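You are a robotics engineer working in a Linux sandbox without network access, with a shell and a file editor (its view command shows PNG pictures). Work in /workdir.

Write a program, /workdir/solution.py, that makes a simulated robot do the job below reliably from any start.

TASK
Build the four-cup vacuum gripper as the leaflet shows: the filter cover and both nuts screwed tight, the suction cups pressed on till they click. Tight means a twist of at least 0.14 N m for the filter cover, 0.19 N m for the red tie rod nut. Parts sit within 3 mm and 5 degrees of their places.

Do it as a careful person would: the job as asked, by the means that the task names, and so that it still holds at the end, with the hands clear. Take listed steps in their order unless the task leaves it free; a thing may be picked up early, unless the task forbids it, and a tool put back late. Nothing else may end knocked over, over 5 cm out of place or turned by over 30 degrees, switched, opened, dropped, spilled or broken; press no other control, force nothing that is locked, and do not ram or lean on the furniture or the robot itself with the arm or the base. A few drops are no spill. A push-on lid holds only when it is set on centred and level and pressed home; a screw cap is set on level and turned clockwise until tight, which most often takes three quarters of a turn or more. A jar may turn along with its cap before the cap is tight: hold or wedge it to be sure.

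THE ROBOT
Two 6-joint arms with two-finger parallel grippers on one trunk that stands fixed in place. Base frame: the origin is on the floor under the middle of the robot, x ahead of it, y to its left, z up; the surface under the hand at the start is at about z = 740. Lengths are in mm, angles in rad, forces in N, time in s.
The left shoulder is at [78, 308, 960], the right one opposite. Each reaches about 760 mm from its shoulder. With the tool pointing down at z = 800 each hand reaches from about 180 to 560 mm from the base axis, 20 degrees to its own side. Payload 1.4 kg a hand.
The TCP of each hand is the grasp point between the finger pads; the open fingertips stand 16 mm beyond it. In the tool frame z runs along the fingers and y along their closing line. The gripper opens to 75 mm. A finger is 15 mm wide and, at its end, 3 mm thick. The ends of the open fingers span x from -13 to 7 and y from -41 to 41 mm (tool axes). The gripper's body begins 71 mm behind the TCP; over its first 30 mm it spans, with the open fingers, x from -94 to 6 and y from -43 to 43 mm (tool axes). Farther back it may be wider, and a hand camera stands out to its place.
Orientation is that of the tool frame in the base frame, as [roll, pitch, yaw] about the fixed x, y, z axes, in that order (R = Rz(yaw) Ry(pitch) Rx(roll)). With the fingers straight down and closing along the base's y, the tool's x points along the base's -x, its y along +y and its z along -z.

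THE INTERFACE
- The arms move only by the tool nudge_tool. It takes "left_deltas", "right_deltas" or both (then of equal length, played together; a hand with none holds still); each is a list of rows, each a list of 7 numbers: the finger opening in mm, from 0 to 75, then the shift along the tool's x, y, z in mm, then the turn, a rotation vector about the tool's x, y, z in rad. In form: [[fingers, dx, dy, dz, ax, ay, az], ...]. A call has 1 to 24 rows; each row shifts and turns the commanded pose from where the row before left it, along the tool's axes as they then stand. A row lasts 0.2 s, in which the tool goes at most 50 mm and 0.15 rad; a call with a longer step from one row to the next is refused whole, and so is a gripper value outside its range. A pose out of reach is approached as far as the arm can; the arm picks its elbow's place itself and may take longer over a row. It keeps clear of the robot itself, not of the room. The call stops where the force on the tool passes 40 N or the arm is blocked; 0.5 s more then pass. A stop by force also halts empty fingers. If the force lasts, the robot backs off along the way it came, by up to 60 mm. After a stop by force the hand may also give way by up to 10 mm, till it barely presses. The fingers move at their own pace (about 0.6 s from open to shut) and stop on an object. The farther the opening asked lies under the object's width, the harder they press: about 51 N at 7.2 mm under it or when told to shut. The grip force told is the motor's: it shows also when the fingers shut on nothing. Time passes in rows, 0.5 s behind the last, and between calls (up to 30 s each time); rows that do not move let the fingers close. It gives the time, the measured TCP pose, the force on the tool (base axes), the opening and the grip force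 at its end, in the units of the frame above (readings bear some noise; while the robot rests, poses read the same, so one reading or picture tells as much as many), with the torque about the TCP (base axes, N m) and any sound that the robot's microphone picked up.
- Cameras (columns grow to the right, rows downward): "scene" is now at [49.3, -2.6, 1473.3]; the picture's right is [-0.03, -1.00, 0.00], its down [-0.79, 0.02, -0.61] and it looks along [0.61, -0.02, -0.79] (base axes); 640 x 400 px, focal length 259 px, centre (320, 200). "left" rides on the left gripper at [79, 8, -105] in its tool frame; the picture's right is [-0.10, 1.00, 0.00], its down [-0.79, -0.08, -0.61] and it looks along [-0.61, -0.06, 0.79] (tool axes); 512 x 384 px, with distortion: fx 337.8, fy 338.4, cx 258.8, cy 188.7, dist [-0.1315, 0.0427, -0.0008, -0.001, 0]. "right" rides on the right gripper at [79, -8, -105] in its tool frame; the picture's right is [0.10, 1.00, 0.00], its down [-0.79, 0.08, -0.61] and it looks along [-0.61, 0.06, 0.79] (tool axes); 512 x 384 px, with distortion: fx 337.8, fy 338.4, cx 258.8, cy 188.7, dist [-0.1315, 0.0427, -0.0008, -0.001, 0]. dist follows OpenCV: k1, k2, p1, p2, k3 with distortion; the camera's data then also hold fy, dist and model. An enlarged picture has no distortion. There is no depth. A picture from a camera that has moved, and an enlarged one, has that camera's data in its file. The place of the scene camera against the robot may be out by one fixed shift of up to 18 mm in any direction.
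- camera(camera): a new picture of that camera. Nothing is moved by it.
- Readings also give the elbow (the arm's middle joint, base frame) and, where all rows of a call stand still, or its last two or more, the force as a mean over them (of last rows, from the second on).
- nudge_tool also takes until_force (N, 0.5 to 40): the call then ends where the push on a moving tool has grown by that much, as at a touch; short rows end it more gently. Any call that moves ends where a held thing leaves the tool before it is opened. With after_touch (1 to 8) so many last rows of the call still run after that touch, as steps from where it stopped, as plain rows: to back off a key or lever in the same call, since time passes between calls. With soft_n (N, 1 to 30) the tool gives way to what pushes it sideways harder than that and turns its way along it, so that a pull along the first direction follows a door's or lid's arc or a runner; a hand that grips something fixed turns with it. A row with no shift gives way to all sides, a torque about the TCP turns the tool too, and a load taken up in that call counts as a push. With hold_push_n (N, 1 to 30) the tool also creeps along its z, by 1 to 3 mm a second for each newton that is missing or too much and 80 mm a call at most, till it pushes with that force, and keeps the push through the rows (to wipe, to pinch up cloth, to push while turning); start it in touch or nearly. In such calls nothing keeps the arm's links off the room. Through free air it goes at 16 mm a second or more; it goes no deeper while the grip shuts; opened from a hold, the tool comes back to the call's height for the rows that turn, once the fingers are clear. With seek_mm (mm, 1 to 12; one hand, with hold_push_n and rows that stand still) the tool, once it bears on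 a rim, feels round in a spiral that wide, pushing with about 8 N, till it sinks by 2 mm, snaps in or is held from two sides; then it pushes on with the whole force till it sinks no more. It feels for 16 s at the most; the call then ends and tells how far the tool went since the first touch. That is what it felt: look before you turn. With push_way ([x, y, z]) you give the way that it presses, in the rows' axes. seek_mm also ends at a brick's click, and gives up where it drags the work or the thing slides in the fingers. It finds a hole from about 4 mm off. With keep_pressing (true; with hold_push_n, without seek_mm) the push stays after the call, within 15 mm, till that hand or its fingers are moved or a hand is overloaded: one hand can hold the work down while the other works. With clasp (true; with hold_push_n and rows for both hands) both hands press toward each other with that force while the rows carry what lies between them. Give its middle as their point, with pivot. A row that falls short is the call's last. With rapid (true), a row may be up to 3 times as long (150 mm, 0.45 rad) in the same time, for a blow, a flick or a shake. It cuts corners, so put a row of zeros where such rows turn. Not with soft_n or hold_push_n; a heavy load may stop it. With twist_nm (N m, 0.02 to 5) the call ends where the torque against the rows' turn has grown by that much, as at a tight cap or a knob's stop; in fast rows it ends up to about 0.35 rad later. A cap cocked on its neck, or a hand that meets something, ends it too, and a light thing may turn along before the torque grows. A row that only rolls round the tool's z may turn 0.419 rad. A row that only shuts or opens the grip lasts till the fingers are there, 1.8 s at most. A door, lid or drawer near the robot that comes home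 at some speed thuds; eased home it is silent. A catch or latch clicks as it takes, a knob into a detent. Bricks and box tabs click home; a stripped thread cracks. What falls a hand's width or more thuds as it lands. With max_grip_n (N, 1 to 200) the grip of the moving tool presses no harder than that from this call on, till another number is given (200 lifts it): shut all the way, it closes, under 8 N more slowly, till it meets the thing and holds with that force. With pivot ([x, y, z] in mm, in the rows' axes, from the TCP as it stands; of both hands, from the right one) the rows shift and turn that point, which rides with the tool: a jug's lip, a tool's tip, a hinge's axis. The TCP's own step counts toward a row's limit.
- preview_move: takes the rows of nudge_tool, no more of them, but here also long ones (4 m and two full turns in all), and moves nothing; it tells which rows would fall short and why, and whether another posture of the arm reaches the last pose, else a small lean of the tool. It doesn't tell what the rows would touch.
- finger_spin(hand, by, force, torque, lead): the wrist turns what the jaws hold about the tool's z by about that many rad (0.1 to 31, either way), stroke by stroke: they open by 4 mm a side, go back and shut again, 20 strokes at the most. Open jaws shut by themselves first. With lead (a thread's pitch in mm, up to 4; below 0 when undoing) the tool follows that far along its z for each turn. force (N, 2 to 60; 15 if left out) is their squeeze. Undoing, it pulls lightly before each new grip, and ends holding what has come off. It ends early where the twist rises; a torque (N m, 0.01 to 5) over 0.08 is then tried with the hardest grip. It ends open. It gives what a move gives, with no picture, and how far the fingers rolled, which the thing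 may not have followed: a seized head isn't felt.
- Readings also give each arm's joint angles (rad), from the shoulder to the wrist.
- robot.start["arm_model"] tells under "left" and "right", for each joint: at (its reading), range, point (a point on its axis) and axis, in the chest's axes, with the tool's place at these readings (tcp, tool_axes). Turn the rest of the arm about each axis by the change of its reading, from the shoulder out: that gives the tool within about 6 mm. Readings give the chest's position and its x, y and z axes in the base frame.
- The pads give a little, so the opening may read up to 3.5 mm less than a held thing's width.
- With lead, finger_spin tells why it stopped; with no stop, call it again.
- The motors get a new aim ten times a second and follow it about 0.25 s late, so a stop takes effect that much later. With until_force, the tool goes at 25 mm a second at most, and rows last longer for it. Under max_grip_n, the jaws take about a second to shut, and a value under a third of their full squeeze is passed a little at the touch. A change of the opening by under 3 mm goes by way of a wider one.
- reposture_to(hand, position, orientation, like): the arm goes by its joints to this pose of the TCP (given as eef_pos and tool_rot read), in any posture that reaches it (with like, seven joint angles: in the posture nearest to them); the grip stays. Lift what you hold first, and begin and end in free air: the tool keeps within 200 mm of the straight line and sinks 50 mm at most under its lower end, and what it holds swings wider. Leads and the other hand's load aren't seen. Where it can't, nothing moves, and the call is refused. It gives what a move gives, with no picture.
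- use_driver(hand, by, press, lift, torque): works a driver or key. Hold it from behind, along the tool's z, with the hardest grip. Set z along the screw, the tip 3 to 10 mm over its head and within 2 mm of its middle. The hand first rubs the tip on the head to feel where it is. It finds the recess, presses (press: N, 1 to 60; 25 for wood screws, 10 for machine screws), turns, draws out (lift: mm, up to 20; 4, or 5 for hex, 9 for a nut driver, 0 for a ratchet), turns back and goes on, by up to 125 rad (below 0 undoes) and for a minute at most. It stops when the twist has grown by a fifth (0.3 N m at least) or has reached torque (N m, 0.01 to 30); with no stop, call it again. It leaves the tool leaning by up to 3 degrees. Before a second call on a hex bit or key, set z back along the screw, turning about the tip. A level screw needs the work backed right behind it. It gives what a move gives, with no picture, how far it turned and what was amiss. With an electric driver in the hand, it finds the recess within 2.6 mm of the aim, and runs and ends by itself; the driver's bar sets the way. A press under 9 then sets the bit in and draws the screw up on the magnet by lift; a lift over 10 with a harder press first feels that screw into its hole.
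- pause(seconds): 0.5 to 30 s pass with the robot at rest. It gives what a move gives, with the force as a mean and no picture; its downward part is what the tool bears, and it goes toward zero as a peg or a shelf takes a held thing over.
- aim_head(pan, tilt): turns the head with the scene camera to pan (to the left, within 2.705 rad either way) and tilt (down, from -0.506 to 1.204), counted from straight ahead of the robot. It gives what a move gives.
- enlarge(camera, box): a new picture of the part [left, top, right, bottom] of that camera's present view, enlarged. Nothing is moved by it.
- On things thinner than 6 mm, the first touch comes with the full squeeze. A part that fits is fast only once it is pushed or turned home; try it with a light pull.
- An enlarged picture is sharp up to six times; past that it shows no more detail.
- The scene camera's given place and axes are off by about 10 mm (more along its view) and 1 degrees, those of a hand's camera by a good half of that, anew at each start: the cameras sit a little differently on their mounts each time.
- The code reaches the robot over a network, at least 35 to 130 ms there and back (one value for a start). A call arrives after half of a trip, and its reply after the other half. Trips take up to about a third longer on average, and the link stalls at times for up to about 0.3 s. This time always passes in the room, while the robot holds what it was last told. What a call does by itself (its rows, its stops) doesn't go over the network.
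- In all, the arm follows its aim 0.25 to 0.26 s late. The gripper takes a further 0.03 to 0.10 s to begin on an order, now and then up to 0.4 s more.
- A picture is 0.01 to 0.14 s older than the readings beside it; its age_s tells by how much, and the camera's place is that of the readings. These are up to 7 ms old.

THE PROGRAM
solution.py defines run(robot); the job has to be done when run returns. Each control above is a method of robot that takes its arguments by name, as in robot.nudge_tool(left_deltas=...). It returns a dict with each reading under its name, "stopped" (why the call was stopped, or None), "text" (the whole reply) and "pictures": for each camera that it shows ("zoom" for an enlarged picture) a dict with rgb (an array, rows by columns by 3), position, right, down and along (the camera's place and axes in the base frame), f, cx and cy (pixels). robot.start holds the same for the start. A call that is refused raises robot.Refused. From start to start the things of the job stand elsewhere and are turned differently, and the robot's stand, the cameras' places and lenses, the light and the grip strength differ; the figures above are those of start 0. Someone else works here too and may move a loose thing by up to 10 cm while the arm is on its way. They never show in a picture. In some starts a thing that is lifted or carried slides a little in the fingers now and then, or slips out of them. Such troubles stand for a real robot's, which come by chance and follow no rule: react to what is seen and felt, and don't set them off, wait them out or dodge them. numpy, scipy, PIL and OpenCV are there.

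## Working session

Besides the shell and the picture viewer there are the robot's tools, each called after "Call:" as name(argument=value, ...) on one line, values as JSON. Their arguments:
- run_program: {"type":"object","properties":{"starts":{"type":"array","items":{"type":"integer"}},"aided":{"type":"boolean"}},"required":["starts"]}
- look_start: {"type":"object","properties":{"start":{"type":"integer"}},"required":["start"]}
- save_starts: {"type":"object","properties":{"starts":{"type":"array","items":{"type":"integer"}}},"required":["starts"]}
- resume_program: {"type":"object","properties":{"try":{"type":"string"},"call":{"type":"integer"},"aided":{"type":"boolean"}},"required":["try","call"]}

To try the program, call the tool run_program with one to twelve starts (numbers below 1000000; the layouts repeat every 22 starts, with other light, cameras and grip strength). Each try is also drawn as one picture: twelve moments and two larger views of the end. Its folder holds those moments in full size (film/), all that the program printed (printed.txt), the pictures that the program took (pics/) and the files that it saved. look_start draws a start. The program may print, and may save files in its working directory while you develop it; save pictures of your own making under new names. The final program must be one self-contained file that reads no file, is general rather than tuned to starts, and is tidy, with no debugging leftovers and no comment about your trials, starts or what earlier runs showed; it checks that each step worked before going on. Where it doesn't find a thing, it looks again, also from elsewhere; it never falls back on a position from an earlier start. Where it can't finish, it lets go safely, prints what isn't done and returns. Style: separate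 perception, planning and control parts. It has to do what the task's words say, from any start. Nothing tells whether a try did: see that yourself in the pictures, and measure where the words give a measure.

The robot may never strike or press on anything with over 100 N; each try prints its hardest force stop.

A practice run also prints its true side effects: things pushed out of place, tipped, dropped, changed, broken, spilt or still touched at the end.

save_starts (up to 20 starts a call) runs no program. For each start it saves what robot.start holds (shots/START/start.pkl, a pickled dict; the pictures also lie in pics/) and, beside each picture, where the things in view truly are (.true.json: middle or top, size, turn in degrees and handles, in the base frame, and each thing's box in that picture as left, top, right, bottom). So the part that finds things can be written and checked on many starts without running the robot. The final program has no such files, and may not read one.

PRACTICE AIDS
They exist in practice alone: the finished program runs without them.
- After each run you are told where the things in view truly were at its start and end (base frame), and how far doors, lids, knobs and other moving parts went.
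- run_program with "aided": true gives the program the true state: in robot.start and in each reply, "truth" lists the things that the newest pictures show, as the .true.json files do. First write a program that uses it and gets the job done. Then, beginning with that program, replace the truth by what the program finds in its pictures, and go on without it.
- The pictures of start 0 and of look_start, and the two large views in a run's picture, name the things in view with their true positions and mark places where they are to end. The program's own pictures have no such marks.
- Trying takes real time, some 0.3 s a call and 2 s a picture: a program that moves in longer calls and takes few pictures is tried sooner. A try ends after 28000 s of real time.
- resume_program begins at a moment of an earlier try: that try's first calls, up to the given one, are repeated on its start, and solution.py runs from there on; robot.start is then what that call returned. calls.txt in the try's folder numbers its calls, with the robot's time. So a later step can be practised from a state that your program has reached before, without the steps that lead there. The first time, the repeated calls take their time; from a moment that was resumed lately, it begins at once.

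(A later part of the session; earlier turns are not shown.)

```bash
cd /workdir && cat src/d_view.py src/e_find.py
```

```text
# ======================================================================================
# Perception: pictures, and fitting solid models to their edges
# ======================================================================================

OUTLINE_STEP = 4.0


class View:
    """An undistorted picture, the pose of its camera and whatever else hides things in it."""

    def __init__(self, picture, pose, balance=(1, 1, 1), screens=()):
        self.picture, self.balance = picture, balance
        self.rgb = np.asarray(picture['rgb'], np.float32) * np.asarray(balance, np.float32)
        self.glare = picture.get('glare', np.max(picture['rgb'], axis=-1) > 252)
        self.f = float(picture['f'])
        self.centre = vec(picture['cx'] - 0.5, picture['cy'] - 0.5)
        self.size = vec(self.rgb.shape[1], self.rgb.shape[0])
        self.pose = pose
        self.screens = list(screens)
        self.smooth = cv2.GaussianBlur(self.rgb, (0, 0), 0.7)

    def reduced(self, factor):
        """The same view with so many times fewer pixels each way."""
        if factor == 1:
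            return self
        width, height = (self.size // factor).astype(int)

        def shrink(image):
            image = np.asarray(image, np.float32)[:height * factor, :width * factor]
            return cv2.resize(image, (width, height), interpolation=cv2.INTER_AREA)

        picture = {key: self.picture[key] / factor for key in ('f', 'cx', 'cy')}
        picture.update(rgb=shrink(self.picture['rgb']), glare=shrink(self.glare) > 0.6)
        return View(picture, self.pose, self.balance, self.screens)

    def project(self, points):
        local = (np.asarray(points, float) - self.pose.p) @ self.pose.R
        return local[..., :2] / np.maximum(local[..., 2:], 1.0) * self.f + self.centre

    def rays(self, pixels):
        flat = (np.asarray(pixels, float) - self.centre) / self.f
        rays = np.concatenate([flat, np.ones(flat.shape[:-1] + (1,))], axis=-1) @ self.pose.R.T
        return rays / np.linalg.norm(rays, axis=-1, keepdims=True)

    def on_level(self, pixels, z):
        rays = self.rays(pixels)
        return self.pose.p + rays * ((z - self.pose.p[2]) / np.minimum(rays[..., 2:], -0.02))

    def scale(self, point):
        """Pixels per mm at a point."""
        return self.f / max(float((point - self.pose.p) @ self.pose.axis), 30.0)

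    def holds(self, pixels, margin=0.0):
        return np.all((pixels >= margin) & (pixels <= self.size - 1 - margin), axis=-1)

    def sample(self, image, pixels):
        pixels = pixels.astype(np.float32)
        return cv2.remap(image, pixels[..., 0], pixels[..., 1], cv2.INTER_LINEAR, borderMode=cv2.BORDER_REPLICATE)

    def occluders(self):
        """The screens are fixed to the camera; here they are in the base frame."""
        return [(shape, self.pose * pose) for shape, pose in self.screens]


def stitch(pictures):
    """One picture from overlapping enlargements of a camera at rest, with their brightness evened out."""
    first = pictures[0]
    corners = np.round([(first['cx'] - p['cx'], first['cy'] - p['cy']) for p in pictures]).astype(int)
    low = corners.min(0)
    height, width = first['rgb'].shape[:2]
    size = corners.max(0) - low + (width, height)
    canvas, glare = np.zeros((size[1], size[0], 3), np.float32), np.zeros(size[::-1], bool)
    for picture, (u, v) in zip(pictures, corners - low):
        tile, place = picture['rgb'].astype(np.float32), np.s_[v:v + height, u:u + width]
        shared = (canvas[place][..., 1] > 30) & (tile[..., 1] > 30) & (tile.max(-1) < 250) & ~glare[place]
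        glare[place] = tile.max(-1) > 252
        if shared.sum() > 500:
            tile *= np.median(canvas[place][shared][:, 1] / tile[shared][:, 1])
        canvas[place] = tile
    return dict(rgb=canvas, glare=glare, f=first['f'], cx=first['cx'] - low[0], cy=first['cy'] - low[1])


def table_balance(view, ground):
    """The gains that make the table grey, from points most of which lie bare on it."""
    pixels = view.project(ground)
    u, v = pixels[view.holds(pixels, 2)].astype(int).T
    rgb = view.smooth[v, u] / view.balance
    usable = ~view.glare[v, u] & (rgb[:, 1] > 0.6 * np.percentile(rgb[:, 1], 75))
    ratios = np.log((rgb[usable] + 1) / (rgb[usable, 1:2] + 1))
    crowd = (np.linalg.norm(ratios[:, None] - ratios[None, ::5], axis=-1) < 0.025).sum(1)
    return np.exp(-np.median(ratios[np.linalg.norm(ratios - ratios[crowd.argmax()], axis=1) < 0.04], axis=0))


class Outline:
    """Samples of the edges of some bodies that are visible in a view."""

    def __init__(self, view, bodies, others=(), step=OUTLINE_STEP, margin=3):
        eye = view.pose.p
        points, tangents, owner, index = [], [], [], []
        for k, (shape, pose) in enumerate(bodies):
            spacing = 2.0 ** (round(2 * math.log2(step / view.scale(pose(shape.middle)))) / 2)
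            p, t = shape.edges(pose.R.T @ (eye - pose.p), spacing)
            points.append(pose(p))
            tangents.append(t @ pose.R.T)
            owner.append(np.full(len(p), k))
            index.append(np.arange(len(p)))
        points, tangents, owner, index = (np.concatenate(a) for a in (points, tangents, owner, index))
        pixels = view.project(points)
        along = view.project(points + 0.1 * tangents) - pixels
        length = np.linalg.norm(along, axis=1)
        depth = (points - eye) @ view.pose.axis
        keep = np.flatnonzero(view.holds(pixels, margin) & (depth > 30) & (length * depth > 0.025 * view.f))
        points, pixels, owner, index = points[keep], pixels[keep], owner[keep], index[keep]
        normals = along[keep][:, ::-1] * (1, -1) / length[keep, None]
        distance = np.linalg.norm(points - eye, axis=1)
        reach = np.clip(0.25 * view.f / distance, 0.6, 1.5)[:, None]
        everything = list(bodies) + list(others)
        sides = [cast_all(everything, eye, view.rays(pixels + s * reach * normals)) for s in (-1, 1)]
        slack = 0.8 + 2.5 * reach[:, 0] * distance / view.f
        seen = np.maximum(sides[0][0], sides[1][0]) > distance - slack
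        for s in (-1, 1):
            hidden = cast_all(view.occluders(), eye, view.rays(pixels + s * 2.5 * normals))[0]
            seen &= hidden > distance
        self.points, self.pixels, self.normals = points[seen], pixels[seen], normals[seen]
        self.owner, self.index = owner[seen], index[seen]
        self.sides = np.c_[sides[0][1], sides[1][1]][seen]

    def __len__(self):
        return len(self.points)


def edge_contrast(before, after):
    """How much two colours differ, with changes of hue counted more than changes of brightness."""
    change = (after - before) / ((after + before).mean(-1, keepdims=True) / 2 + 20)
    grey = change.mean(-1, keepdims=True)
    hue = after / (after.mean(-1, keepdims=True) + 20) - before / (before.mean(-1, keepdims=True) + 20)
    hue -= hue.mean(-1, keepdims=True)
    return np.sqrt(grey[..., 0] ** 2 + 1.5 * (hue ** 2).sum(-1))


def find_edges(view, outline, reach):
    """For each sample the offset along its normal to the likeliest edge, and that edge's weight."""
    steps = np.arange(-math.ceil(reach) - 3, math.ceil(reach) + 3.1, 0.5)
    pixels = outline.pixels[:, None] + steps[None, :, None] * outline.normals[:, None]
    sideways = 1.3 * outline.normals[:, None, ::-1] * (1, -1)
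    colours = sum(view.sample(view.smooth, pixels + s * sideways) for s in (-1, 0, 1)) / 3
    slope = np.linalg.norm(colours[:, 4:] - colours[:, :-4], axis=2)[:, 1:-1]
    contrast = edge_contrast(colours[:, :-6], colours[:, 6:])
    steps = steps[3:-3]
    strength = contrast / (contrast + 0.12)
    peak = (slope[:, 1:-1] >= slope[:, :-2]) & (slope[:, 1:-1] > slope[:, 2:])
    score = peak * (strength * np.exp(-0.5 * (steps / (0.7 * reach)) ** 2))[:, 1:-1]
    best = score.argmax(1) + 1
    row = np.arange(len(best))
    a, b, c = slope[row, best - 1], slope[row, best], slope[row, best + 1]
    offset = steps[best] + 0.5 * np.clip(0.5 * (a - c) / np.minimum(a - 2 * b + c, -1e-6), -0.5, 0.5)
    weight = np.clip((strength[row, best] - 0.2) / 0.4, 0, 1) * (score.max(1) > 0)
    return offset, weight


def edge_jacobian(view, outline, pivot):
    """How the samples move along their normals as the bodies shift, and turn about the pivot."""
    local = (outline.points - view.pose.p) @ view.pose.R
    n = outline.normals
    gradient = np.c_[n, -(n * local[:, :2]).sum(1) / local[:, 2]] * (view.f / local[:, 2:]) @ view.pose.R.T
    return np.c_[gradient, np.cross(outline.points - pivot, gradient)]


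class Fit:
    """The result of a fit: the motion that was found, how sure it is and how well the edges agree."""

    def __init__(self, motion, information, support, count):
        self.motion, self.information, self.support, self.count = motion, information, support, count


def pose_prior(shift, turn, axes=np.eye(3)):
    """The information matrix for standard deviations along and about the given axes."""
    prior = np.zeros((6, 6))
    prior[:3, :3] = axes @ np.diag(np.ones(3) / np.square(shift)) @ axes.T
    prior[3:, 3:] = axes @ np.diag(np.ones(3) / np.square(turn)) @ axes.T
    return prior


def solve_edges(rows, reach, prior, so_far):
    """One robust step toward the edges found, from (Jacobian, offset, weight) of each view: the step,
    its information and the share of the edges that agree with it."""
    J, offset, weight = (np.concatenate(a) for a in zip(*rows))
    step = np.zeros(6)
    for width in (0.6 * reach, 0.4 * reach, 0.3 * reach):
        w = weight / (1 + ((offset - J @ step) / width) ** 2) ** 2 / (0.5 * reach) ** 2 * min(1.0, 150 / len(J))
        information = (J * w[:, None]).T @ J
        step = np.linalg.solve(information + prior, J.T @ (w * offset) - prior @ so_far)
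    return step, information, float(np.mean(weight * np.exp(-0.5 * (offset - J @ step) ** 2)))


def fit_edges(views, bodies, others=(), reaches=(6, 4, 3, 2, 2), prior=None, pivot=None):
    """Moves the bodies as one till their edges lie on those of the views. prior is the information
    matrix of the motion (shift, and turn about the pivot) around no motion at all."""
    pivot = bodies[0][1](bodies[0][0].middle) if pivot is None else pivot
    prior = pose_prior(30, 0.3) if prior is None else prior
    start = now = Pose(None, pivot)
    information, support, rows = np.zeros((6, 6)), 0.0, []
    for reach in reaches:
        motion, factor = now * start.inv(), 2 ** max(0, math.ceil(math.log2(reach / 8)))
        moved = [(shape, motion * pose) for shape, pose in bodies]
        outlines = [(view, Outline(view, moved, others)) for view in (view.reduced(factor) for view in views)]
        rows = [(edge_jacobian(view, outline, now.p), *find_edges(view, outline, reach / factor))
                for view, outline in outlines if len(outline)]
        if not rows:
            return Fit(motion, information, 0.0, 0)
        step, information, support = solve_edges(rows, reach / factor, prior, start.twist_to(now))
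        now = now.nudged(step)
    return Fit(now * start.inv(), information, support, sum(len(row[1]) for row in rows))


# ======================================================================================
# Perception: finding things by their colours and outlines
# ======================================================================================

# Colours are log(red / green) and log(blue / green), counted from the colour of the table.
GROUND_COLOUR = {NOTHING: (0, 0), GREEN: (-0.085, -0.085), BEIGE: (0.125, -0.07)}
GREY_COLOUR = vec(0.075, 0.085)
HUES = {BRASS: (0.28, -0.96), RED: (1, 0.03), TEAL: (-1, 0.08), BLUE: (-0.7, 0.7)}
GREYS = (METAL, MIRROR, WIRE, WHITE)
EDGE_WORTH = 3.0
BORDER = 50
UPRIGHT_BONUS = 1.15


def ramp(value, low, high):
    return np.clip((value - low) / (high - low), 0, 1)


def pixel_grid(low, high):
    return np.stack(np.meshgrid(np.arange(low[0], high[0]), np.arange(low[1], high[1])), axis=-1).astype(float)


def window(image, low, high):
    """A rectangle cut from an image, filled with zeros where it lies outside."""
    cut = np.zeros((high[1] - low[1], high[0] - low[0]), np.float32)
    (u0, v0), (u1, v1) = np.maximum(low, 0), np.minimum(high, image.shape[::-1])
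    if u1 > u0 and v1 > v0:
        cut[v0 - low[1]:v1 - low[1], u0 - low[0]:u1 - low[0]] = image[v0:v1, u0:u1]
    return cut


def chroma(rgb):
    level = np.log(rgb + 6)
    return level[..., ::2] - level[..., 1:2]


def silhouette(view, bodies):
    """The materials that some bodies show in a view, and the first and last pixel of their box."""
    corners = view.project(np.concatenate([pose(shape.box_corners) for shape, pose in bodies]))
    low = np.clip(np.floor(corners.min(0)) - 1, -BORDER, view.size + BORDER - 2).astype(int)
    high = np.clip(np.ceil(corners.max(0)) + 2, low + 2, view.size + BORDER).astype(int)
    rays = view.rays(pixel_grid(low, high))
    return cast_all(bodies, view.pose.p, rays.reshape(-1, 3))[1].reshape(rays.shape[:2]), low, high


class Evidence:
    """For each material, how much each pixel of a view speaks for a yet unknown thing made of it.
    It is reckoned on a picture with so many times fewer pixels each way as `factor` says."""

    def __init__(self, view, factor, known=(), table=None):
        self.fine, self.view, self.maps = view, view.reduced(factor), {}
        self.known = np.zeros(self.view.rgb.shape[:2], int)
        self.open = self.view.rgb.max(-1) > 0
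        if table:
            self.open &= table.holds(self.view.on_level(pixel_grid((0, 0), self.view.size.astype(int)), TABLE_Z), 1)
        for body in known:
            self.paint(body)
        self.hidden = np.zeros(self.open.shape, bool)
        for body in self.view.occluders():
            self.hidden |= self.shown(body) > 0
        self.open &= ~self.hidden
        ground = np.zeros(self.known.shape + (2,), np.float32)
        for material, colour in GROUND_COLOUR.items():
            ground[self.known == material] = colour
        colour, bright = chroma(self.view.rgb), np.log(self.view.rgb[..., 1] + 6)
        bare = self.open & ~self.view.glare & (self.known <= BEIGE) & (np.linalg.norm(colour - ground, axis=-1) < 0.05)
        if bare.sum() > 200:
            colour -= np.median((colour - ground)[bare], axis=0)
        self.bright = bright - (np.median(bright[bare]) if bare.sum() > 200 else np.percentile(bright, 75))
        self.likeness = self.likenesses(colour, ground, self.roughness(factor))
        self.edges = self.edge_field(colour) * ~self.hidden[..., None]

    def roughness(self, factor):
        """How much a surface is striped at the scale of a spring's coils."""
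        grey = np.log(self.fine.reduced(max(1, factor // 2)).rgb[..., 1] + 6)
        ripple = np.clip(600 * np.abs(grey - cv2.GaussianBlur(grey, (0, 0), 1.3)), 0, 255).astype(np.uint8)
        ripple = cv2.resize(cv2.medianBlur(ripple, 11), self.known.shape[::-1], interpolation=cv2.INTER_AREA)
        return ramp(ripple / 600, 0.04, 0.11)
< truncated lines 296-313 >
...d the sine of twice the direction across the edge."""
        layers = np.dstack([self.bright, 1.5 * np.clip(colour, -0.3, 0.3)]).astype(np.float32)
        gx, gy = cv2.Sobel(layers, -1, 1, 0) / 4, cv2.Sobel(layers, -1, 0, 1) / 4
        field = np.dstack([(gx * gx - gy * gy).sum(-1), 2 * (gx * gy).sum(-1)])
        return field / (np.linalg.norm(field, axis=-1, keepdims=True) + 0.12 ** 2)

    def shown(self, body):
        material, low, _ = silhouette(self.view, [body])
        return window(material, -low, self.view.size.astype(int) - low).astype(int)

    def paint(self, body):
        """Enters a body as known."""
        material = self.shown(body)
        self.known = np.where((material > BEIGE) | (self.known == NOTHING), material, self.known)
        self.open &= material != PAPER
        self.maps = {}

    def near(self, materials):
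        return cv2.dilate(np.isin(self.known, materials).astype(np.uint8), np.ones((3, 3))) > 0

    def of(self, material):
        if material not in self.maps:
            taken = self.near(range(METAL, PAPER + 1))
            if material in ('cos', 'sin'):
                worth = self.edges[..., int(material == 'sin')] * np.where(taken, 0.3, 1.0)
            else:
                like = self.likeness[material] * ~self.near(GREYS + (HOLE, BLACK) if material in GREYS else [material])
                doubt = {MIRROR: 0.05, WHITE: 0.6, PAPER: 0.3}.get(material, 1.0)
                worth = (like - (1 - like) * np.where(taken, 0.15, 1.0) * doubt) * self.open
            self.maps[material] = worth.astype(np.float32)
        return self.maps[material]

    def blobs(self, materials, least):
        """The middle pixels of the patches of `least` mm2 or more that nothing known explains, largest first."""
        mask = np.any([self.of(material) > 0.2 for material in materials], axis=0).astype(np.uint8)
        _, _, stats, middles = cv2.connectedComponentsWithStats(cv2.morphologyEx(mask, cv2.MORPH_CLOSE, np.ones((3, 3))))
        found = [(stat[cv2.CC_STAT_AREA] / self.view.scale(self.view.on_level(middle, TABLE_Z + 20)) ** 2, tuple(middle))
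                 for stat, middle in zip(stats[1:], middles[1:]) if stat[cv2.CC_STAT_AREA] > 3]
        return [vec(*middle) for area, middle in sorted(found, reverse=True) if area > least]

    def slide(self, bodies, steps, scale, others=()):
        """Slides the image of some bodies by up to so many pixels: the best worth (mm2), its share of
        the greatest possible worth, and the shift that has it."""
        material, low, high = silhouette(self.view, bodies)
        layers = {m: (material == m).astype(np.float32) for m in np.unique(material) if m not in (NOTHING, HOLE)}
        outline = Outline(self.view, bodies, others, 1.5, 2 - BORDER)
        if not layers or not len(outline):
            return 0.0, 0.0, np.zeros(2)
        shown = window(~self.hidden, low, high)
        greatest = sum((layer * shown).sum() for layer in layers.values()) + len(outline) * 1.5 * EDGE_WORTH * scale
        u, v = np.clip(np.round(outline.pixels).astype(int) - low, 0, high - low - 1).T
        nx, ny = outline.normals.T
        for name, value in (('cos', nx * nx - ny * ny), ('sin', 2 * nx * ny)):
            layers[name] = np.zeros(material.shape, np.float32)
            np.add.at(layers[name], (v, u), value * 1.5 * EDGE_WORTH * scale)
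        worth = sum(cv2.matchTemplate(window(self.of(m), low - steps, high + steps), layer, cv2.TM_CCORR)
                    for m, layer in layers.items())
        _, best, _, where = cv2.minMaxLoc(worth)
        return best / scale ** 2, best / greatest, vec(*where) - steps

    def match(self, shape, pose, reach):
        """As slide, for one body that moves on its level by up to `reach` mm; gives its pose last."""
        middle = pose(shape.middle)
        scale = self.view.scale(middle)
        worth, share, shift = self.slide([(shape, pose)], math.ceil(reach * scale), scale)
        return worth, share, centred_on(self.view, self.view.project(middle) + shift, shape, pose)


class Thing:
    """A thing of some kind at a pose in the base frame."""

    def __init__(self, kind, pose, shape=None):
        self.kind, self.pose, self.shape = kind, pose, shape or kind.shape

    def at(self, pose):
        return Thing(self.kind, pose, self.shape)

    @property
    def body(self):
        return self.shape, self.pose

    @property
    def middle(self):
        return self.pose(self.shape.middle)

    @property
    def lying(self):
        return abs(self.pose.axis[2]) < 0.7

    @property
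    def inverted(self):
        return self.pose.axis[2] <= -0.7


def bodies_of(things):
    return [thing.body for thing in things]


def resting_prior(thing, height_error):
    """How far a thing that rests on something may be from a first guess of its pose. The coils of a spring tell no height."""
    if thing.kind is SPRING:
        height_error = 0.15
    if not thing.kind.round:
        return pose_prior((8, 8, height_error), (0.01 * height_error, 0.006 * height_error, 0.1), rot_z(thing.pose.yaw))
    if thing.lying:
        return pose_prior((5, 5, height_error + 0.5), (0.02, 0.08, 0.25), rot_z(azimuth(thing.pose.axis)))
    return pose_prior((5, 5, height_error), (0.01, 0.01, 0.1))


def ground_level(spots, boards, margin=0.0):
    on_board = [np.all(np.abs(board.pose.inv()(spots)[..., :2]) < BOARD_SIZE / 2 - margin, axis=-1) for board in boards]
    return TABLE_Z + BOARD_TOP * np.any(on_board, axis=0)


def box_surface(low, high, spacing):
    axes = [np.linspace(a, b, math.ceil((b - a) / spacing) + 1) for a, b in zip(low, high)]
    points = np.array(list(itertools.product(*axes)))
    return points[np.any((points == low) | (points == high), axis=1)]


@functools.lru_cache(maxsize=None)
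def footprint(kind):
    """Points under a thing that stands upright, in its own frame."""
    low, high = kind.shape.box_corners[[0, -1]]
    points = box_surface(low, (*high[:2], low[2]), 4)
    return points[np.isfinite(kind.shape.cast(1e4 * UP, (points * 0.98 - 1e4 * UP) / 1e4)[0])]


def laid_down(bar, boards, margin):
    """A bar as it comes to rest at its place: on a board, on the table, or slanting from one to the other."""
    flat = Pose(rot_z(bar.pose.yaw), bar.pose.p)
    ground = flat(footprint(bar.kind))
    ground[:, 2] = ground_level(ground, boards, margin)
    planes = ConvexHull(np.r_[ground, [flat.p - 100 * UP]]).equations
    planes = planes[planes[:, 2] > 0.95]
    rises = -(planes[:, :3] @ flat.p + planes[:, 3]) / planes[:, 2]
    return bar.at(Pose(turn_onto(UP, planes[rises.argmin(), :3]) @ flat.R, flat.p + rises.min() * UP))


def resting_poses(kind, spot):
    poses = [kind.upright(spot)] + ([] if kind.reversible else [kind.inverted(spot)])
    return poses + [kind.lying(spot, k * math.pi / 8) for k in range(8 if kind.reversible else 16)]


def centred_on(view, pixel, shape, pose):
    middle = pose(shape.middle)
    return pose.shifted(view.on_level(pixel, middle[2]) - middle)


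class Sighting:
    """A guess at a thing after it has been fitted to a view, and how well it explains that view."""

    def __init__(self, thing, evidence, others, height_error, reaches=(4, 3, 2, 2)):
        view = evidence.fine
        self.fit = fit_edges([view], [thing.body], others, reaches, resting_prior(thing, height_error))
        self.thing = thing.at(self.fit.motion * thing.pose)
        worth, self.share, _ = evidence.match(*self.thing.body, 0)
        length = self.fit.count * OUTLINE_STEP / view.scale(thing.middle)
        self.worth = worth + 2 * EDGE_WORTH * length * (self.fit.support - 0.45)
        self.worth *= 1.0 if self.thing.lying or self.thing.inverted else UPRIGHT_BONUS


def explain_blob(evidence, pixel, kinds, known, boards, height_error):
    """The best sighting of a round part, of any of the kinds and in any resting pose, near a pixel."""
    level = ground_level(evidence.view.on_level(pixel, TABLE_Z + 20), boards)
    sightings = []
    for kind in kinds:
        tries = [evidence.match(kind.shape, centred_on(evidence.view, pixel, kind.shape, pose), 22)
                 for pose in resting_poses(kind, level * UP)]
        tries = sorted(tries[:2], key=lambda t: -t[0]) + sorted(tries[2:], key=lambda t: -t[0])[:2]
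        for worth, _, pose in tries:
            if worth < 0.6 * max(t[0] for t in tries):
                continue
            seen = evidence.view.project(pose(kind.shape.middle))
            for ground in (TABLE_Z, TABLE_Z + BOARD_TOP):
                thing = Thing(kind, centred_on(evidence.view, seen, kind.shape, pose.shifted((ground - level) * UP)))
                if ground_level(thing.middle, boards) == ground:
                    sightings.append(Sighting(thing, evidence, known, height_error))
    return max(sightings, key=lambda s: s.worth, default=None)


def find_round_parts(evidence, kinds, known, boards, height_error):
    """Explains the coloured and the grey patches of a view one by one; the sightings, best first."""
    found, known = [], list(known)
    for materials in ((TEAL,), (RED,), (BRASS,), GREYS):
        suspects = [kind for kind in kinds if kind.material in materials]
        tried = []
        while suspects and len(tried) < 24:
            fresh = [pixel for pixel in evidence.blobs(materials, 50) if all(norm(pixel - t) > 3 for t in tried)]
            if not fresh:
                break
            tried.append(fresh[0])
            best = explain_blob(evidence, fresh[0], suspects, known, boards, height_error)
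            if best and best.share > 0.22 and best.worth > 300:
                found.append(best)
                known.append(best.thing.body)
                evidence.paint(best.thing.body)
    return sorted(found, key=lambda s: -s.worth)


def best_match(evidence, thing, guesses, reach):
    """The best matching pose of a large thing within so many mm of any of the guesses, or None."""
    pose = max([(0.0, 0.0, None)] + [evidence.match(thing.shape, guess, reach) for guess in guesses], key=lambda t: t[0])[2]
    if pose is None:
        return None
    tries = [evidence.match(thing.shape, Pose(rot_z(turn * RAD) @ pose.R, pose.p), 12) for turn in (-3, -1.5, 0, 1.5, 3)]
    return thing.at(max(tries, key=lambda t: t[0])[2])


def find_large(evidence, thing, yaws, seeds=2):
    """A board, a bar or the flange, sought at the largest patches of its material and where it was last."""
    guesses = [centred_on(evidence.view, pixel, thing.shape, Pose(rot_z(yaw), thing.pose.p))
               for pixel in evidence.blobs([thing.kind.material], 300)[:seeds] for yaw in yaws]
    return best_match(evidence, thing, guesses + [thing.pose] * bool(thing.pose.p[0]), 70)


def sight_bar(evidence, guess, others, boards, height_error):
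    """The sighting of a bar from a rough guess at its pose. One at the very edge of a board may lie on it or beside it."""
    bar = Sighting(guess, evidence, others, 6, (16, 12, 8, 6, 4, 3)).thing
    for _ in range(2):
        seen = evidence.view.project(bar.middle)
        guesses = [bar.at(centred_on(evidence.view, seen, *laid_down(bar, boards, margin).body)) for margin in (5.0, 0.0)]
        sighting = max((Sighting(guess, evidence, others, height_error) for guess in guesses),
                       key=lambda s: s.fit.support - 0.3 * angle_between(s.thing.pose.axis, UP))
        bar = sighting.thing
    return sighting


def refined(view, thing, others=()):
    """A large thing that stands flat on the table, fitted to a view."""
    prior = pose_prior((20, 20, 0.1), (1e-3, 1e-3, 0.1))
    return thing.at(fit_edges([view], [thing.body], others, (12, 8, 6, 4, 3, 2, 2), prior, thing.pose.p).motion * thing.pose)


def level_camera(view, things):
    """The camera pose at which the given things lie flat on the table. Their poses are refined too."""
    fits = [fit_edges([view], [thing.body], bodies_of(t for t in things if t is not thing), (12, 10, 8, 6, 4, 3, 2, 2))
            for thing in things]
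    seen = [(fit.motion * thing.pose, np.linalg.cholesky(fit.information + 1e-6 * np.eye(6)).T, thing)
            for fit, thing in zip(fits, things)]
    pivot = np.mean([thing.pose.p for thing in things], axis=0)

    def motion(x):
        return Pose(None, pivot).nudged(vec(0, 0, x[0], x[1], x[2], 0)) * Pose(None, -pivot)

    def flat(x, k):
        return Pose(rot_z(x[5 + 3 * k]), (x[3 + 3 * k], x[4 + 3 * k], TABLE_Z))

    def misfit(x):
        middles = [Pose(None, thing.shape.middle) for thing in things]
        return np.concatenate([x[:3] / (30, 0.03, 0.03)] + [
            root @ (motion(x) * pose * middles[k]).twist_to(flat(x, k) * middles[k]) for k, (pose, root, _) in enumerate(seen)])

    x = least_squares(misfit, np.r_[0, 0, 0, [v for pose, _, _ in seen for v in (*pose.p[:2], pose.yaw)]],
                      x_scale='jac', loss='soft_l1').x
    for k, thing in enumerate(things):
        thing.pose = flat(x, k)
    return motion(x) * view.pose


def straight_border(points):
    """Slope and offset of the line x = slope * y + offset that most of the (x, y) points lie on."""
    ends = points[np.linspace(0, len(points) - 1, 14).astype(int)]
    lines = [np.polyfit((a[1], b[1]), (a[0], b[0]), 1) for a, b in itertools.combinations(ends, 2) if abs(a[1] - b[1]) > 40]
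    close = max((np.abs(np.polyval(line, points[:, 1]) - points[:, 0]) < 4 for line in lines), key=np.sum)
    return np.polyfit(points[close, 1], points[close, 0], 1)


class Table:
    """The table top: a frame in the middle of its front edge with x pointing across it, and its half length."""

    DEPTH = 560.0

    def __init__(self, view):
        x, y = np.meshgrid(np.arange(150.0, 900, 2), np.arange(-900.0, 900, 2), indexing='ij')
        ground = np.dstack([x, y, np.full(x.shape, TABLE_Z)])
        pixels = view.project(ground)
        rgb = view.sample(cv2.GaussianBlur(view.rgb, (0, 0), 1.5), pixels)
        seen = view.holds(pixels, 4) & (rgb[..., 1] > 0)
        lit = rgb[..., 1] > 0.45 * np.median(rgb[seen][:, 1])
        colour = chroma(rgb)
        top = seen & lit & ((colour.sum(-1) < 0.07) & (np.abs(colour).max(-1) < 0.16))
        _, labels, stats, _ = cv2.connectedComponentsWithStats(
            cv2.morphologyEx(top.astype(np.uint8), cv2.MORPH_OPEN, np.ones((5, 5))))
        top = labels == 1 + stats[1:, cv2.CC_STAT_AREA].argmax()
        columns = np.flatnonzero(top.any(0) & (np.abs(y[0]) < 520))
        slope, offset = straight_border(ground[top.argmax(0)[columns], columns][:, :2])
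        frame = Pose(rot_z(-math.atan(slope)), (offset, 0, TABLE_Z))
        right, left = np.percentile(frame.inv()(ground[top])[:, 1], (0.15, 99.85))
        self.frame, self.half = frame * Pose(None, (0, (left + right) / 2, 0)), (left - right) / 2

    def holds(self, points, margin=0.0):
        local = self.frame.inv()(points)
        return (local[..., 0] > margin) & (local[..., 0] < self.DEPTH) & (np.abs(local[..., 1]) < self.half - margin)
```

```bash
cd /workdir && sed -n 78,102p src/e_find.py; cat src/f_calibrate.py src/g_world.py
```

```text
        ripple = np.clip(600 * np.abs(grey - cv2.GaussianBlur(grey, (0, 0), 1.3)), 0, 255).astype(np.uint8)
        ripple = cv2.resize(cv2.medianBlur(ripple, 11), self.known.shape[::-1], interpolation=cv2.INTER_AREA)
        return ramp(ripple / 600, 0.04, 0.11)

    def likenesses(self, colour, ground, rough):
        strength = np.linalg.norm(colour, axis=-1) + 1e-6
        like = {m: ramp(strength, 0.2, 0.45) * ramp(colour @ hue / strength, 0.8, 0.92) for m, hue in HUES.items()}
        toward, pale = GREY_COLOUR - ground, strength < 0.25
        grey = ((colour - ground) * toward).sum(-1) / (toward ** 2).sum(-1) * pale * ramp(colour[..., 1], -0.07, -0.03)
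        grey = np.where(self.view.glare, 0.4, grey)
        like[BLACK] = ramp(-self.bright, 0.7, 1.1) * (strength < 0.3)
        like[METAL] = like[WHITE] = like[PAPER] = ramp(grey, 0.15, 0.55) * (1 - like[BLACK]) * (1 - 0.6 * rough)
        like[MIRROR] = ramp(grey, 0.12, 0.45) * ~self.view.glare
        like[WIRE] = pale * np.maximum(rough * ramp(cv2.blur(grey, (3, 3)), -0.15, 0.15), 0.25 * like[MIRROR])
        for material in (GREEN, BEIGE):
            like[material] = ramp(np.linalg.norm(colour - GROUND_COLOUR[material], axis=-1), 0.07, 0.04)
        like[BEIGE] = np.maximum(like[BEIGE], 0.5 * self.view.glare)
        return like

    def edge_field(self, colour):
        """Edge strength times the cosine and the sine of twice the direction across the edge."""
        layers = np.dstack([self.bright, 1.5 * np.clip(colour, -0.3, 0.3)]).astype(np.float32)
        gx, gy = cv2.Sobel(layers, -1, 1, 0) / 4, cv2.Sobel(layers, -1, 0, 1) / 4
        field = np.dstack([(gx * gx - gy * gy).sum(-1), 2 * (gx * gy).sum(-1)])
        return field / (np.linalg.norm(field, axis=-1, keepdims=True) + 0.12 ** 2)


# ======================================================================================
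# Perception: where the hands and their cameras truly are
# ======================================================================================

class ArmModel:
    """Takes the joint readings of an arm to the true poses of its tool and its camera. It learns the
    joints' zero errors, their sag under weight, the place of the arm and the seat of the camera."""

    ZEROS, PLACE, SAG, SEAT = slice(0, 6), slice(6, 12), slice(12, 16), slice(16, 22)
    USUAL = np.r_[np.zeros(12), 0.0, 0.0, 0.09, 0.13, np.zeros(6)]
    SPREAD = np.r_[0.02, 0.03, 0.03, 0.05, 0.04, 0.05, [22] * 3, [0.02] * 3, 0.02, 0.02, 0.04, 0.04, [4] * 3, [0.008] * 3]
    ROUGHNESS = vec(0.6, 0.6, 0.6, 0.003, 0.003, 0.003)
    GAZE = Pose(None, (0, 0, 230))

    def __init__(self, hand):
        self.hand = hand
        self.forget()

    def forget(self):
        self.sightings, self.seat_seen, self.seat_weight = [], nominal_mount(self.hand), np.zeros((6, 6))
        self.adopt(self.USUAL)

    def adopt(self, values):
        self.values = values
        self.place = Pose(None, shoulder(self.hand)).nudged(values[self.PLACE]) * Pose(None, -shoulder(self.hand))
        self.mount = nominal_mount(self.hand).nudged(values[self.SEAT])

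    def bend(self, q):
        """How far the joints truly stand from their readings."""
        frames = arm_frames(self.hand, q)
        weight_at = frames[-1]((-40, 0, -90))
        axes = [frames[1].R[:, 1]] * 3 + [SIDE[self.hand] * frames[4].R[:, 0]]
        levers = [axis[1] * (weight_at - frame.p)[0] - axis[0] * (weight_at - frame.p)[1]
                  for axis, frame in zip(axes, frames[1:5])]
        return self.values[self.ZEROS] + np.r_[0, self.values[self.SAG] * levers / 1000, 0]

    def tool(self, q):
        return self.place * tool_pose(self.hand, q + self.bend(q))

    def camera(self, q):
        return self.tool(q) * self.mount

    def joints(self, pose):
        """The readings at which the tool has this pose; NaN if there are none."""
        local = self.place.inv() * pose
        true = joints_for(self.hand, local.R, local.p)
        return true - self.bend(true - self.bend(true))

    def rough_tools(self, q):
        """As tool, for a stack of readings along a way: the rotations and the positions."""
        R, p = tool_poses(self.hand, q + np.linspace(self.bend(q[0]), self.bend(q[-1]), len(q)))
        return self.place.R @ R, self.place(p)

    def rough_joints(self, R, p):
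        """As joints, for a stack of poses and without the sag."""
        back = self.place.inv()
        return joints_for(self.hand, back.R @ R, back(p)) - self.values[self.ZEROS]

    def learn_seat(self, mount, information):
        self.seat_seen, self.seat_weight = mount, np.linalg.cholesky(information + 1e-9 * np.eye(6)).T
        self.refit()

    def learn(self, q, camera, information):
        """Enters a camera pose that was measured at these readings, with its information about the gaze point."""
        spread = np.linalg.inv(information + 1e-6 * np.eye(6)) + np.diag(self.ROUGHNESS ** 2)
        self.sightings.append((q, camera * self.GAZE, np.linalg.cholesky(np.linalg.inv(spread)).T))
        self.refit()

    def misfits(self):
        return [weight @ (self.camera(q) * self.GAZE).twist_to(seen) for q, seen, weight in self.sightings]

    def refit(self):
        def residuals(x):
            self.adopt(self.USUAL + x * self.SPREAD)
            softened = [m / (1 + m @ m / 25) ** 0.25 for m in self.misfits()]
            return np.concatenate([x, self.seat_weight @ self.mount.twist_to(self.seat_seen)] + softened)

        residuals(least_squares(residuals, (self.values - self.USUAL) / self.SPREAD, method='lm', ftol=1e-4).x)


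def camera_shifted(view, shift):
    """The pose of a camera that has been turned so that its picture moves by so many pixels."""
    return Pose(turn_onto(view.rays(view.centre + shift), view.rays(view.centre)) @ view.pose.R, view.pose.p)


def locate_camera(view, landmarks, others, lost):
    """The fit that puts the camera of a view right among known bodies. If it is lost, it first
    slides and turns their image over the picture."""
    if lost:
        evidence, start, tries = Evidence(view, 4), view.pose, []
        for roll in np.arange(-6, 6.1, 1.5) * RAD:
            evidence.view.pose = start * Pose(rot_z(roll))
            worth, _, shift = evidence.slide(landmarks, 20, 0.3)
            tries.append((worth, camera_shifted(evidence.view, shift)))
        view.pose = max(tries, key=lambda t: t[0])[1]
    for reaches in ((16, 12, 10, 8, 6, 5) if lost else (8, 6, 4), (4, 3, 2, 2)):
        gaze = view.pose * ArmModel.GAZE
        fit = fit_edges([view], landmarks, others, reaches, pose_prior(12, 0.05), gaze.p)
        view.pose = fit.motion.inv() * view.pose
    return fit


def locate_fingers(shots, mount):
    """The seat of a hand's camera from (picture, opening) pairs in which the fingers stand out against
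    the table: its pose in the tool frame, the information about it, and the share of edges that agree."""
    views = [(View(picture, mount), [(finger_shape(opening), Pose())]) for picture, opening in shots]
    evidence = Evidence(views[0][0], 1)
    shift = evidence.slide(views[0][1], 40, 20.0)[2]
    seat = mount.shifted(140 * (evidence.view.rays(evidence.view.centre) - evidence.view.rays(evidence.view.centre + shift)))
    prior = pose_prior(4, 0.008)
    for reach in (10, 8, 6, 4, 3, 2, 2, 2):
        rows = []
        for view, fingers in views:
            view.pose = seat
            outline = Outline(view, fingers)
            rows.append((-edge_jacobian(view, outline, seat.p), *find_edges(view, outline, reach)))
        step, information, support = solve_edges(rows, reach, prior, mount.twist_to(seat))
        seat = seat.nudged(step)
    return seat, information, support


# ======================================================================================
# Perception: the state of the table
# ======================================================================================

ROUND_KINDS = (FILTER, COVER, SPACER, SPRING, PLUNGER, NUT, CUP)
TABLE_POINTS = np.array([(x, y, TABLE_Z) for x in range(280, 700, 15) for y in range(-600, 700, 15)], float)


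class Setback(Exception):
    """A step did not work out; it may be tried again."""


class Impasse(Exception):
    """A step has been tried often enough."""


class World:
    """What is known of the table: its top, the leaflet, the boards, the assembly and the loose parts."""

    def __init__(self):
        self.table, self.leaflet, self.scene_pose = None, None, None
        self.boards, self.loose, self.seen_close, self.filled, self.site = [], [], [], {}, None
        self.assembly, self.carried, self.failed_grips = Thing(FLANGE, Pose(None, TABLE_Z * UP)), False, []

    def things(self, *without):
        standing = self.boards + [self.leaflet] + [self.assembly] * (not self.carried) + self.loose
        return [thing for thing in standing if thing not in without]

    def bodies(self, *without):
        return bodies_of(self.things(*without))

    def wanted(self, kind):
        return sum(slot.kind is kind and slot not in self.filled for slot in SLOTS)

    def fill(self, slot, height=0.0):
        """Enters a part as being in its place, so far over its seat."""
        self.filled[slot] = height
        self.assembly = self.assembly_without(None)

    def vacate(self, slot):
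        self.filled.pop(slot, None)
        self.assembly = self.assembly_without(None)

    def assembly_without(self, slot):
        shape = Shape().join(FLANGE.shape, (0, 0, 0))
        for other, over in self.filled.items():
            if other is not slot:
                shape.join(other.kind.shape, other.at + over * UP)
        return Thing(FLANGE, self.assembly.pose, shape)

    def seat(self, slot):
        return Thing(slot.kind, self.assembly.pose * Pose(None, slot.at))

    def forget(self, thing):
        self.loose = [other for other in self.loose if other is not thing]

    def remove(self, thing):
        self.forget(thing)
        self.carried = thing is self.assembly

    def add(self, thing):
        if thing.kind is FLANGE:
            self.assembly, self.carried = thing.at(Pose(rot_z(thing.pose.yaw), (*thing.pose.p[:2], TABLE_Z))), False
            return self.assembly
        self.loose.append(thing)
        self.seen_close.append(thing)
        return thing

    def replace(self, old, new):
        self.remove(old)
        return self.add(new)

    def read(self, picture, pose):
        """Finds everything anew in a picture of the whole table. What a hand has seen from close by is kept,
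        and so is what was known before and may only be hidden now."""
        view = View(picture, self.scene_pose or pose)
        view = View(picture, view.pose, table_balance(view, TABLE_POINTS))
        table = self.table or Table(view)
        evidence = Evidence(view, 4, [], table)
        leaflet = self.leaflet or best_match(evidence, Thing(LEAFLET, Pose()), [
            table.frame * Pose(rot_z(yaw * RAD), (450, 0, 0)) for yaw in range(-20, 21, 5)], 120)
        boards = [find_large(evidence, Thing(kind, Pose(None, TABLE_Z * UP)), np.arange(-48, 49, 6) * RAD, 1)
                  for kind in BOARDS]
        if leaflet:
            evidence.paint(leaflet.body)
        assembly = find_large(evidence, self.assembly, self.assembly.pose.yaw + np.arange(-90, 90, 6) * RAD)
        if None in boards + [assembly, leaflet]:
            raise Setback('the flange, a board or the leaflet is not in view')
        if self.scene_pose is None:
            start = view.pose
            for _ in range(2):
                view.pose = level_camera(view, boards + [assembly])
            foot = view.on_level(View(picture, start).project(leaflet.pose.p), TABLE_Z)
            self.leaflet = refined(view, leaflet.at(Pose(leaflet.pose.R, foot)))
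            self.scene_pose, self.table, self.boards, self.assembly = view.pose, Table(view), boards, assembly
        else:
            self.boards, self.assembly = [refined(view, board) for board in boards], refined(view, assembly)
        former, self.carried = self.loose, False
        self.loose = [thing for thing in former if thing in self.seen_close]
        evidence = Evidence(view, 4, self.bodies(), self.table)
        for kind in (CARRIER, KEEPER):
            bar = self.missing(kind) and find_large(evidence, Thing(kind, Pose(None, (TABLE_Z + 6) * UP)), np.arange(0, 180, 6) * RAD)
            if bar:
                self.loose.append(sight_bar(evidence, bar, self.bodies(), self.boards, 0.5).thing)
                evidence.paint(self.loose[-1].body)
        self.add_round_parts(view, 0.5)
        for thing in former:
            if self.missing(thing.kind) and all(norm(thing.middle - other.middle) > 15 for other in self.loose):
                self.loose.append(thing)
        return view

    def parts(self, kind):
        return [thing for thing in self.loose if thing.kind is kind]

    def missing(self, kind):
        return self.wanted(kind) - len(self.parts(kind))

    def add_round_parts(self, view, height_error):
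        """Enters the likeliest of the parts in a view that are still missing."""
        kinds = [kind for kind in ROUND_KINDS if self.missing(kind)]
        evidence = Evidence(view, 2, self.bodies(), self.table)
        for sighting in find_round_parts(evidence, kinds, self.bodies(), self.boards, height_error):
            if self.missing(sighting.thing.kind):
                self.loose.append(sighting.thing)


def sight_part(view, thing, world):
    """The sighting of a thing in a close view of the place where it should be; a round one may have tipped over."""
    others = world.bodies(thing)
    evidence = Evidence(view, 2 ** max(1, round(math.log2(view.scale(thing.middle) / 0.9))), others)
    guess = thing.at(evidence.match(*thing.body, 15)[2])
    if thing.kind in (CARRIER, KEEPER):
        return sight_bar(evidence, guess, others, world.boards, 1.5)
    guesses = [guess]
    if thing.kind.round:
        other = explain_blob(evidence, view.project(guess.middle), [thing.kind], others, world.boards, 1.0)
        guesses += [other.thing] if other else []
    return max((Sighting(guess, evidence, others, 1.0, (16, 8, 6, 4, 3, 2, 2)) for guess in guesses), key=lambda s: s.worth)


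def sight_assembly(view, assembly, others):
    """The fit of the assembly to a view; whatever is amiss with the model of the arm becomes part of its pose."""
    near = fit_edges([view], [assembly.body], others, (12, 8, 6, 4, 3, 2, 2), pose_prior((3, 3, 0.8), (0.004, 0.004, 0.02)))
    far = fit_edges([view], [assembly.body], others, (32, 32, 24, 16, 12, 8, 6, 4, 3, 2, 2), pose_prior((8, 8, 0.8), (0.004, 0.004, 0.1)))
    return far if far.support > near.support + 0.03 else near


def sight_load(view, held, tool, others):
    """The pose of a part that is pinched between the fingers, and the share of its edges that agree. Rings
    are easily taken for one another, so shifts are tried first. A spring shows too little of its height and tilt."""
    shift, turn = ((0.8, 0.3, 0.1), vec(0.002, 0.003, 0.002)) if held.kind is SPRING else ((0.8, 0.4, 0.8), vec(0.03, 0.04, 0.01))

    def fitted(pose, reaches, prior):
        fit = fit_edges([view], [(held.shape, pose)], others, reaches, prior, tool(PAD))
        return fit.motion * pose, fit.support

    tries = [fitted(held.pose.shifted(x * tool.R[:, 0]), (8, 6, 4, 3), pose_prior(shift, turn / 4, tool.R))
             for x in (0, -1.2, 1.2, -2.4, 2.4, -3.6, 3.6)]
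    pose = max(tries, key=lambda t: t[1] - 0.005 * norm(t[0].p - held.pose.p))[0]
    near = fitted(pose, (4, 3, 2, 2), pose_prior(shift, turn, tool.R))
    tilts = (0, -12, 12, -24, 24) if near[1] < 0.55 and held.kind is not SPRING else (0,)
    far = max((fitted(held.pose.turned_about(rot(tilt * RAD * tool.R[:, 1]), tool(PAD)), (32, 24, 16, 12, 8, 6, 4, 3, 2, 2),
                      0.2 * pose_prior(shift, turn, tool.R)) for tilt in tilts), key=lambda t: t[1])
    return far if far[1] > near[1] + 0.05 + 0.1 * (angle_between(far[0].axis, held.pose.axis) > 6 * RAD) else near


def sight_height(view, seated, others, most):
    """How far over its seat a part is seen, and the share of its edges that agree with that."""
    prior, tries = pose_prior((0.4, 0.4, 1.5), (0.01, 0.01, 0.01)), []
    for height in np.arange(0, most, 2.5):
        pose = seated.pose.shifted(height * UP)
        fit = fit_edges([view], [(seated.shape, pose)], others, (6, 4, 3, 2), prior)
        tries.append(((fit.motion * pose).p[2] - seated.pose.p[2], fit.support))
    return max(tries, key=lambda t: t[1])
```

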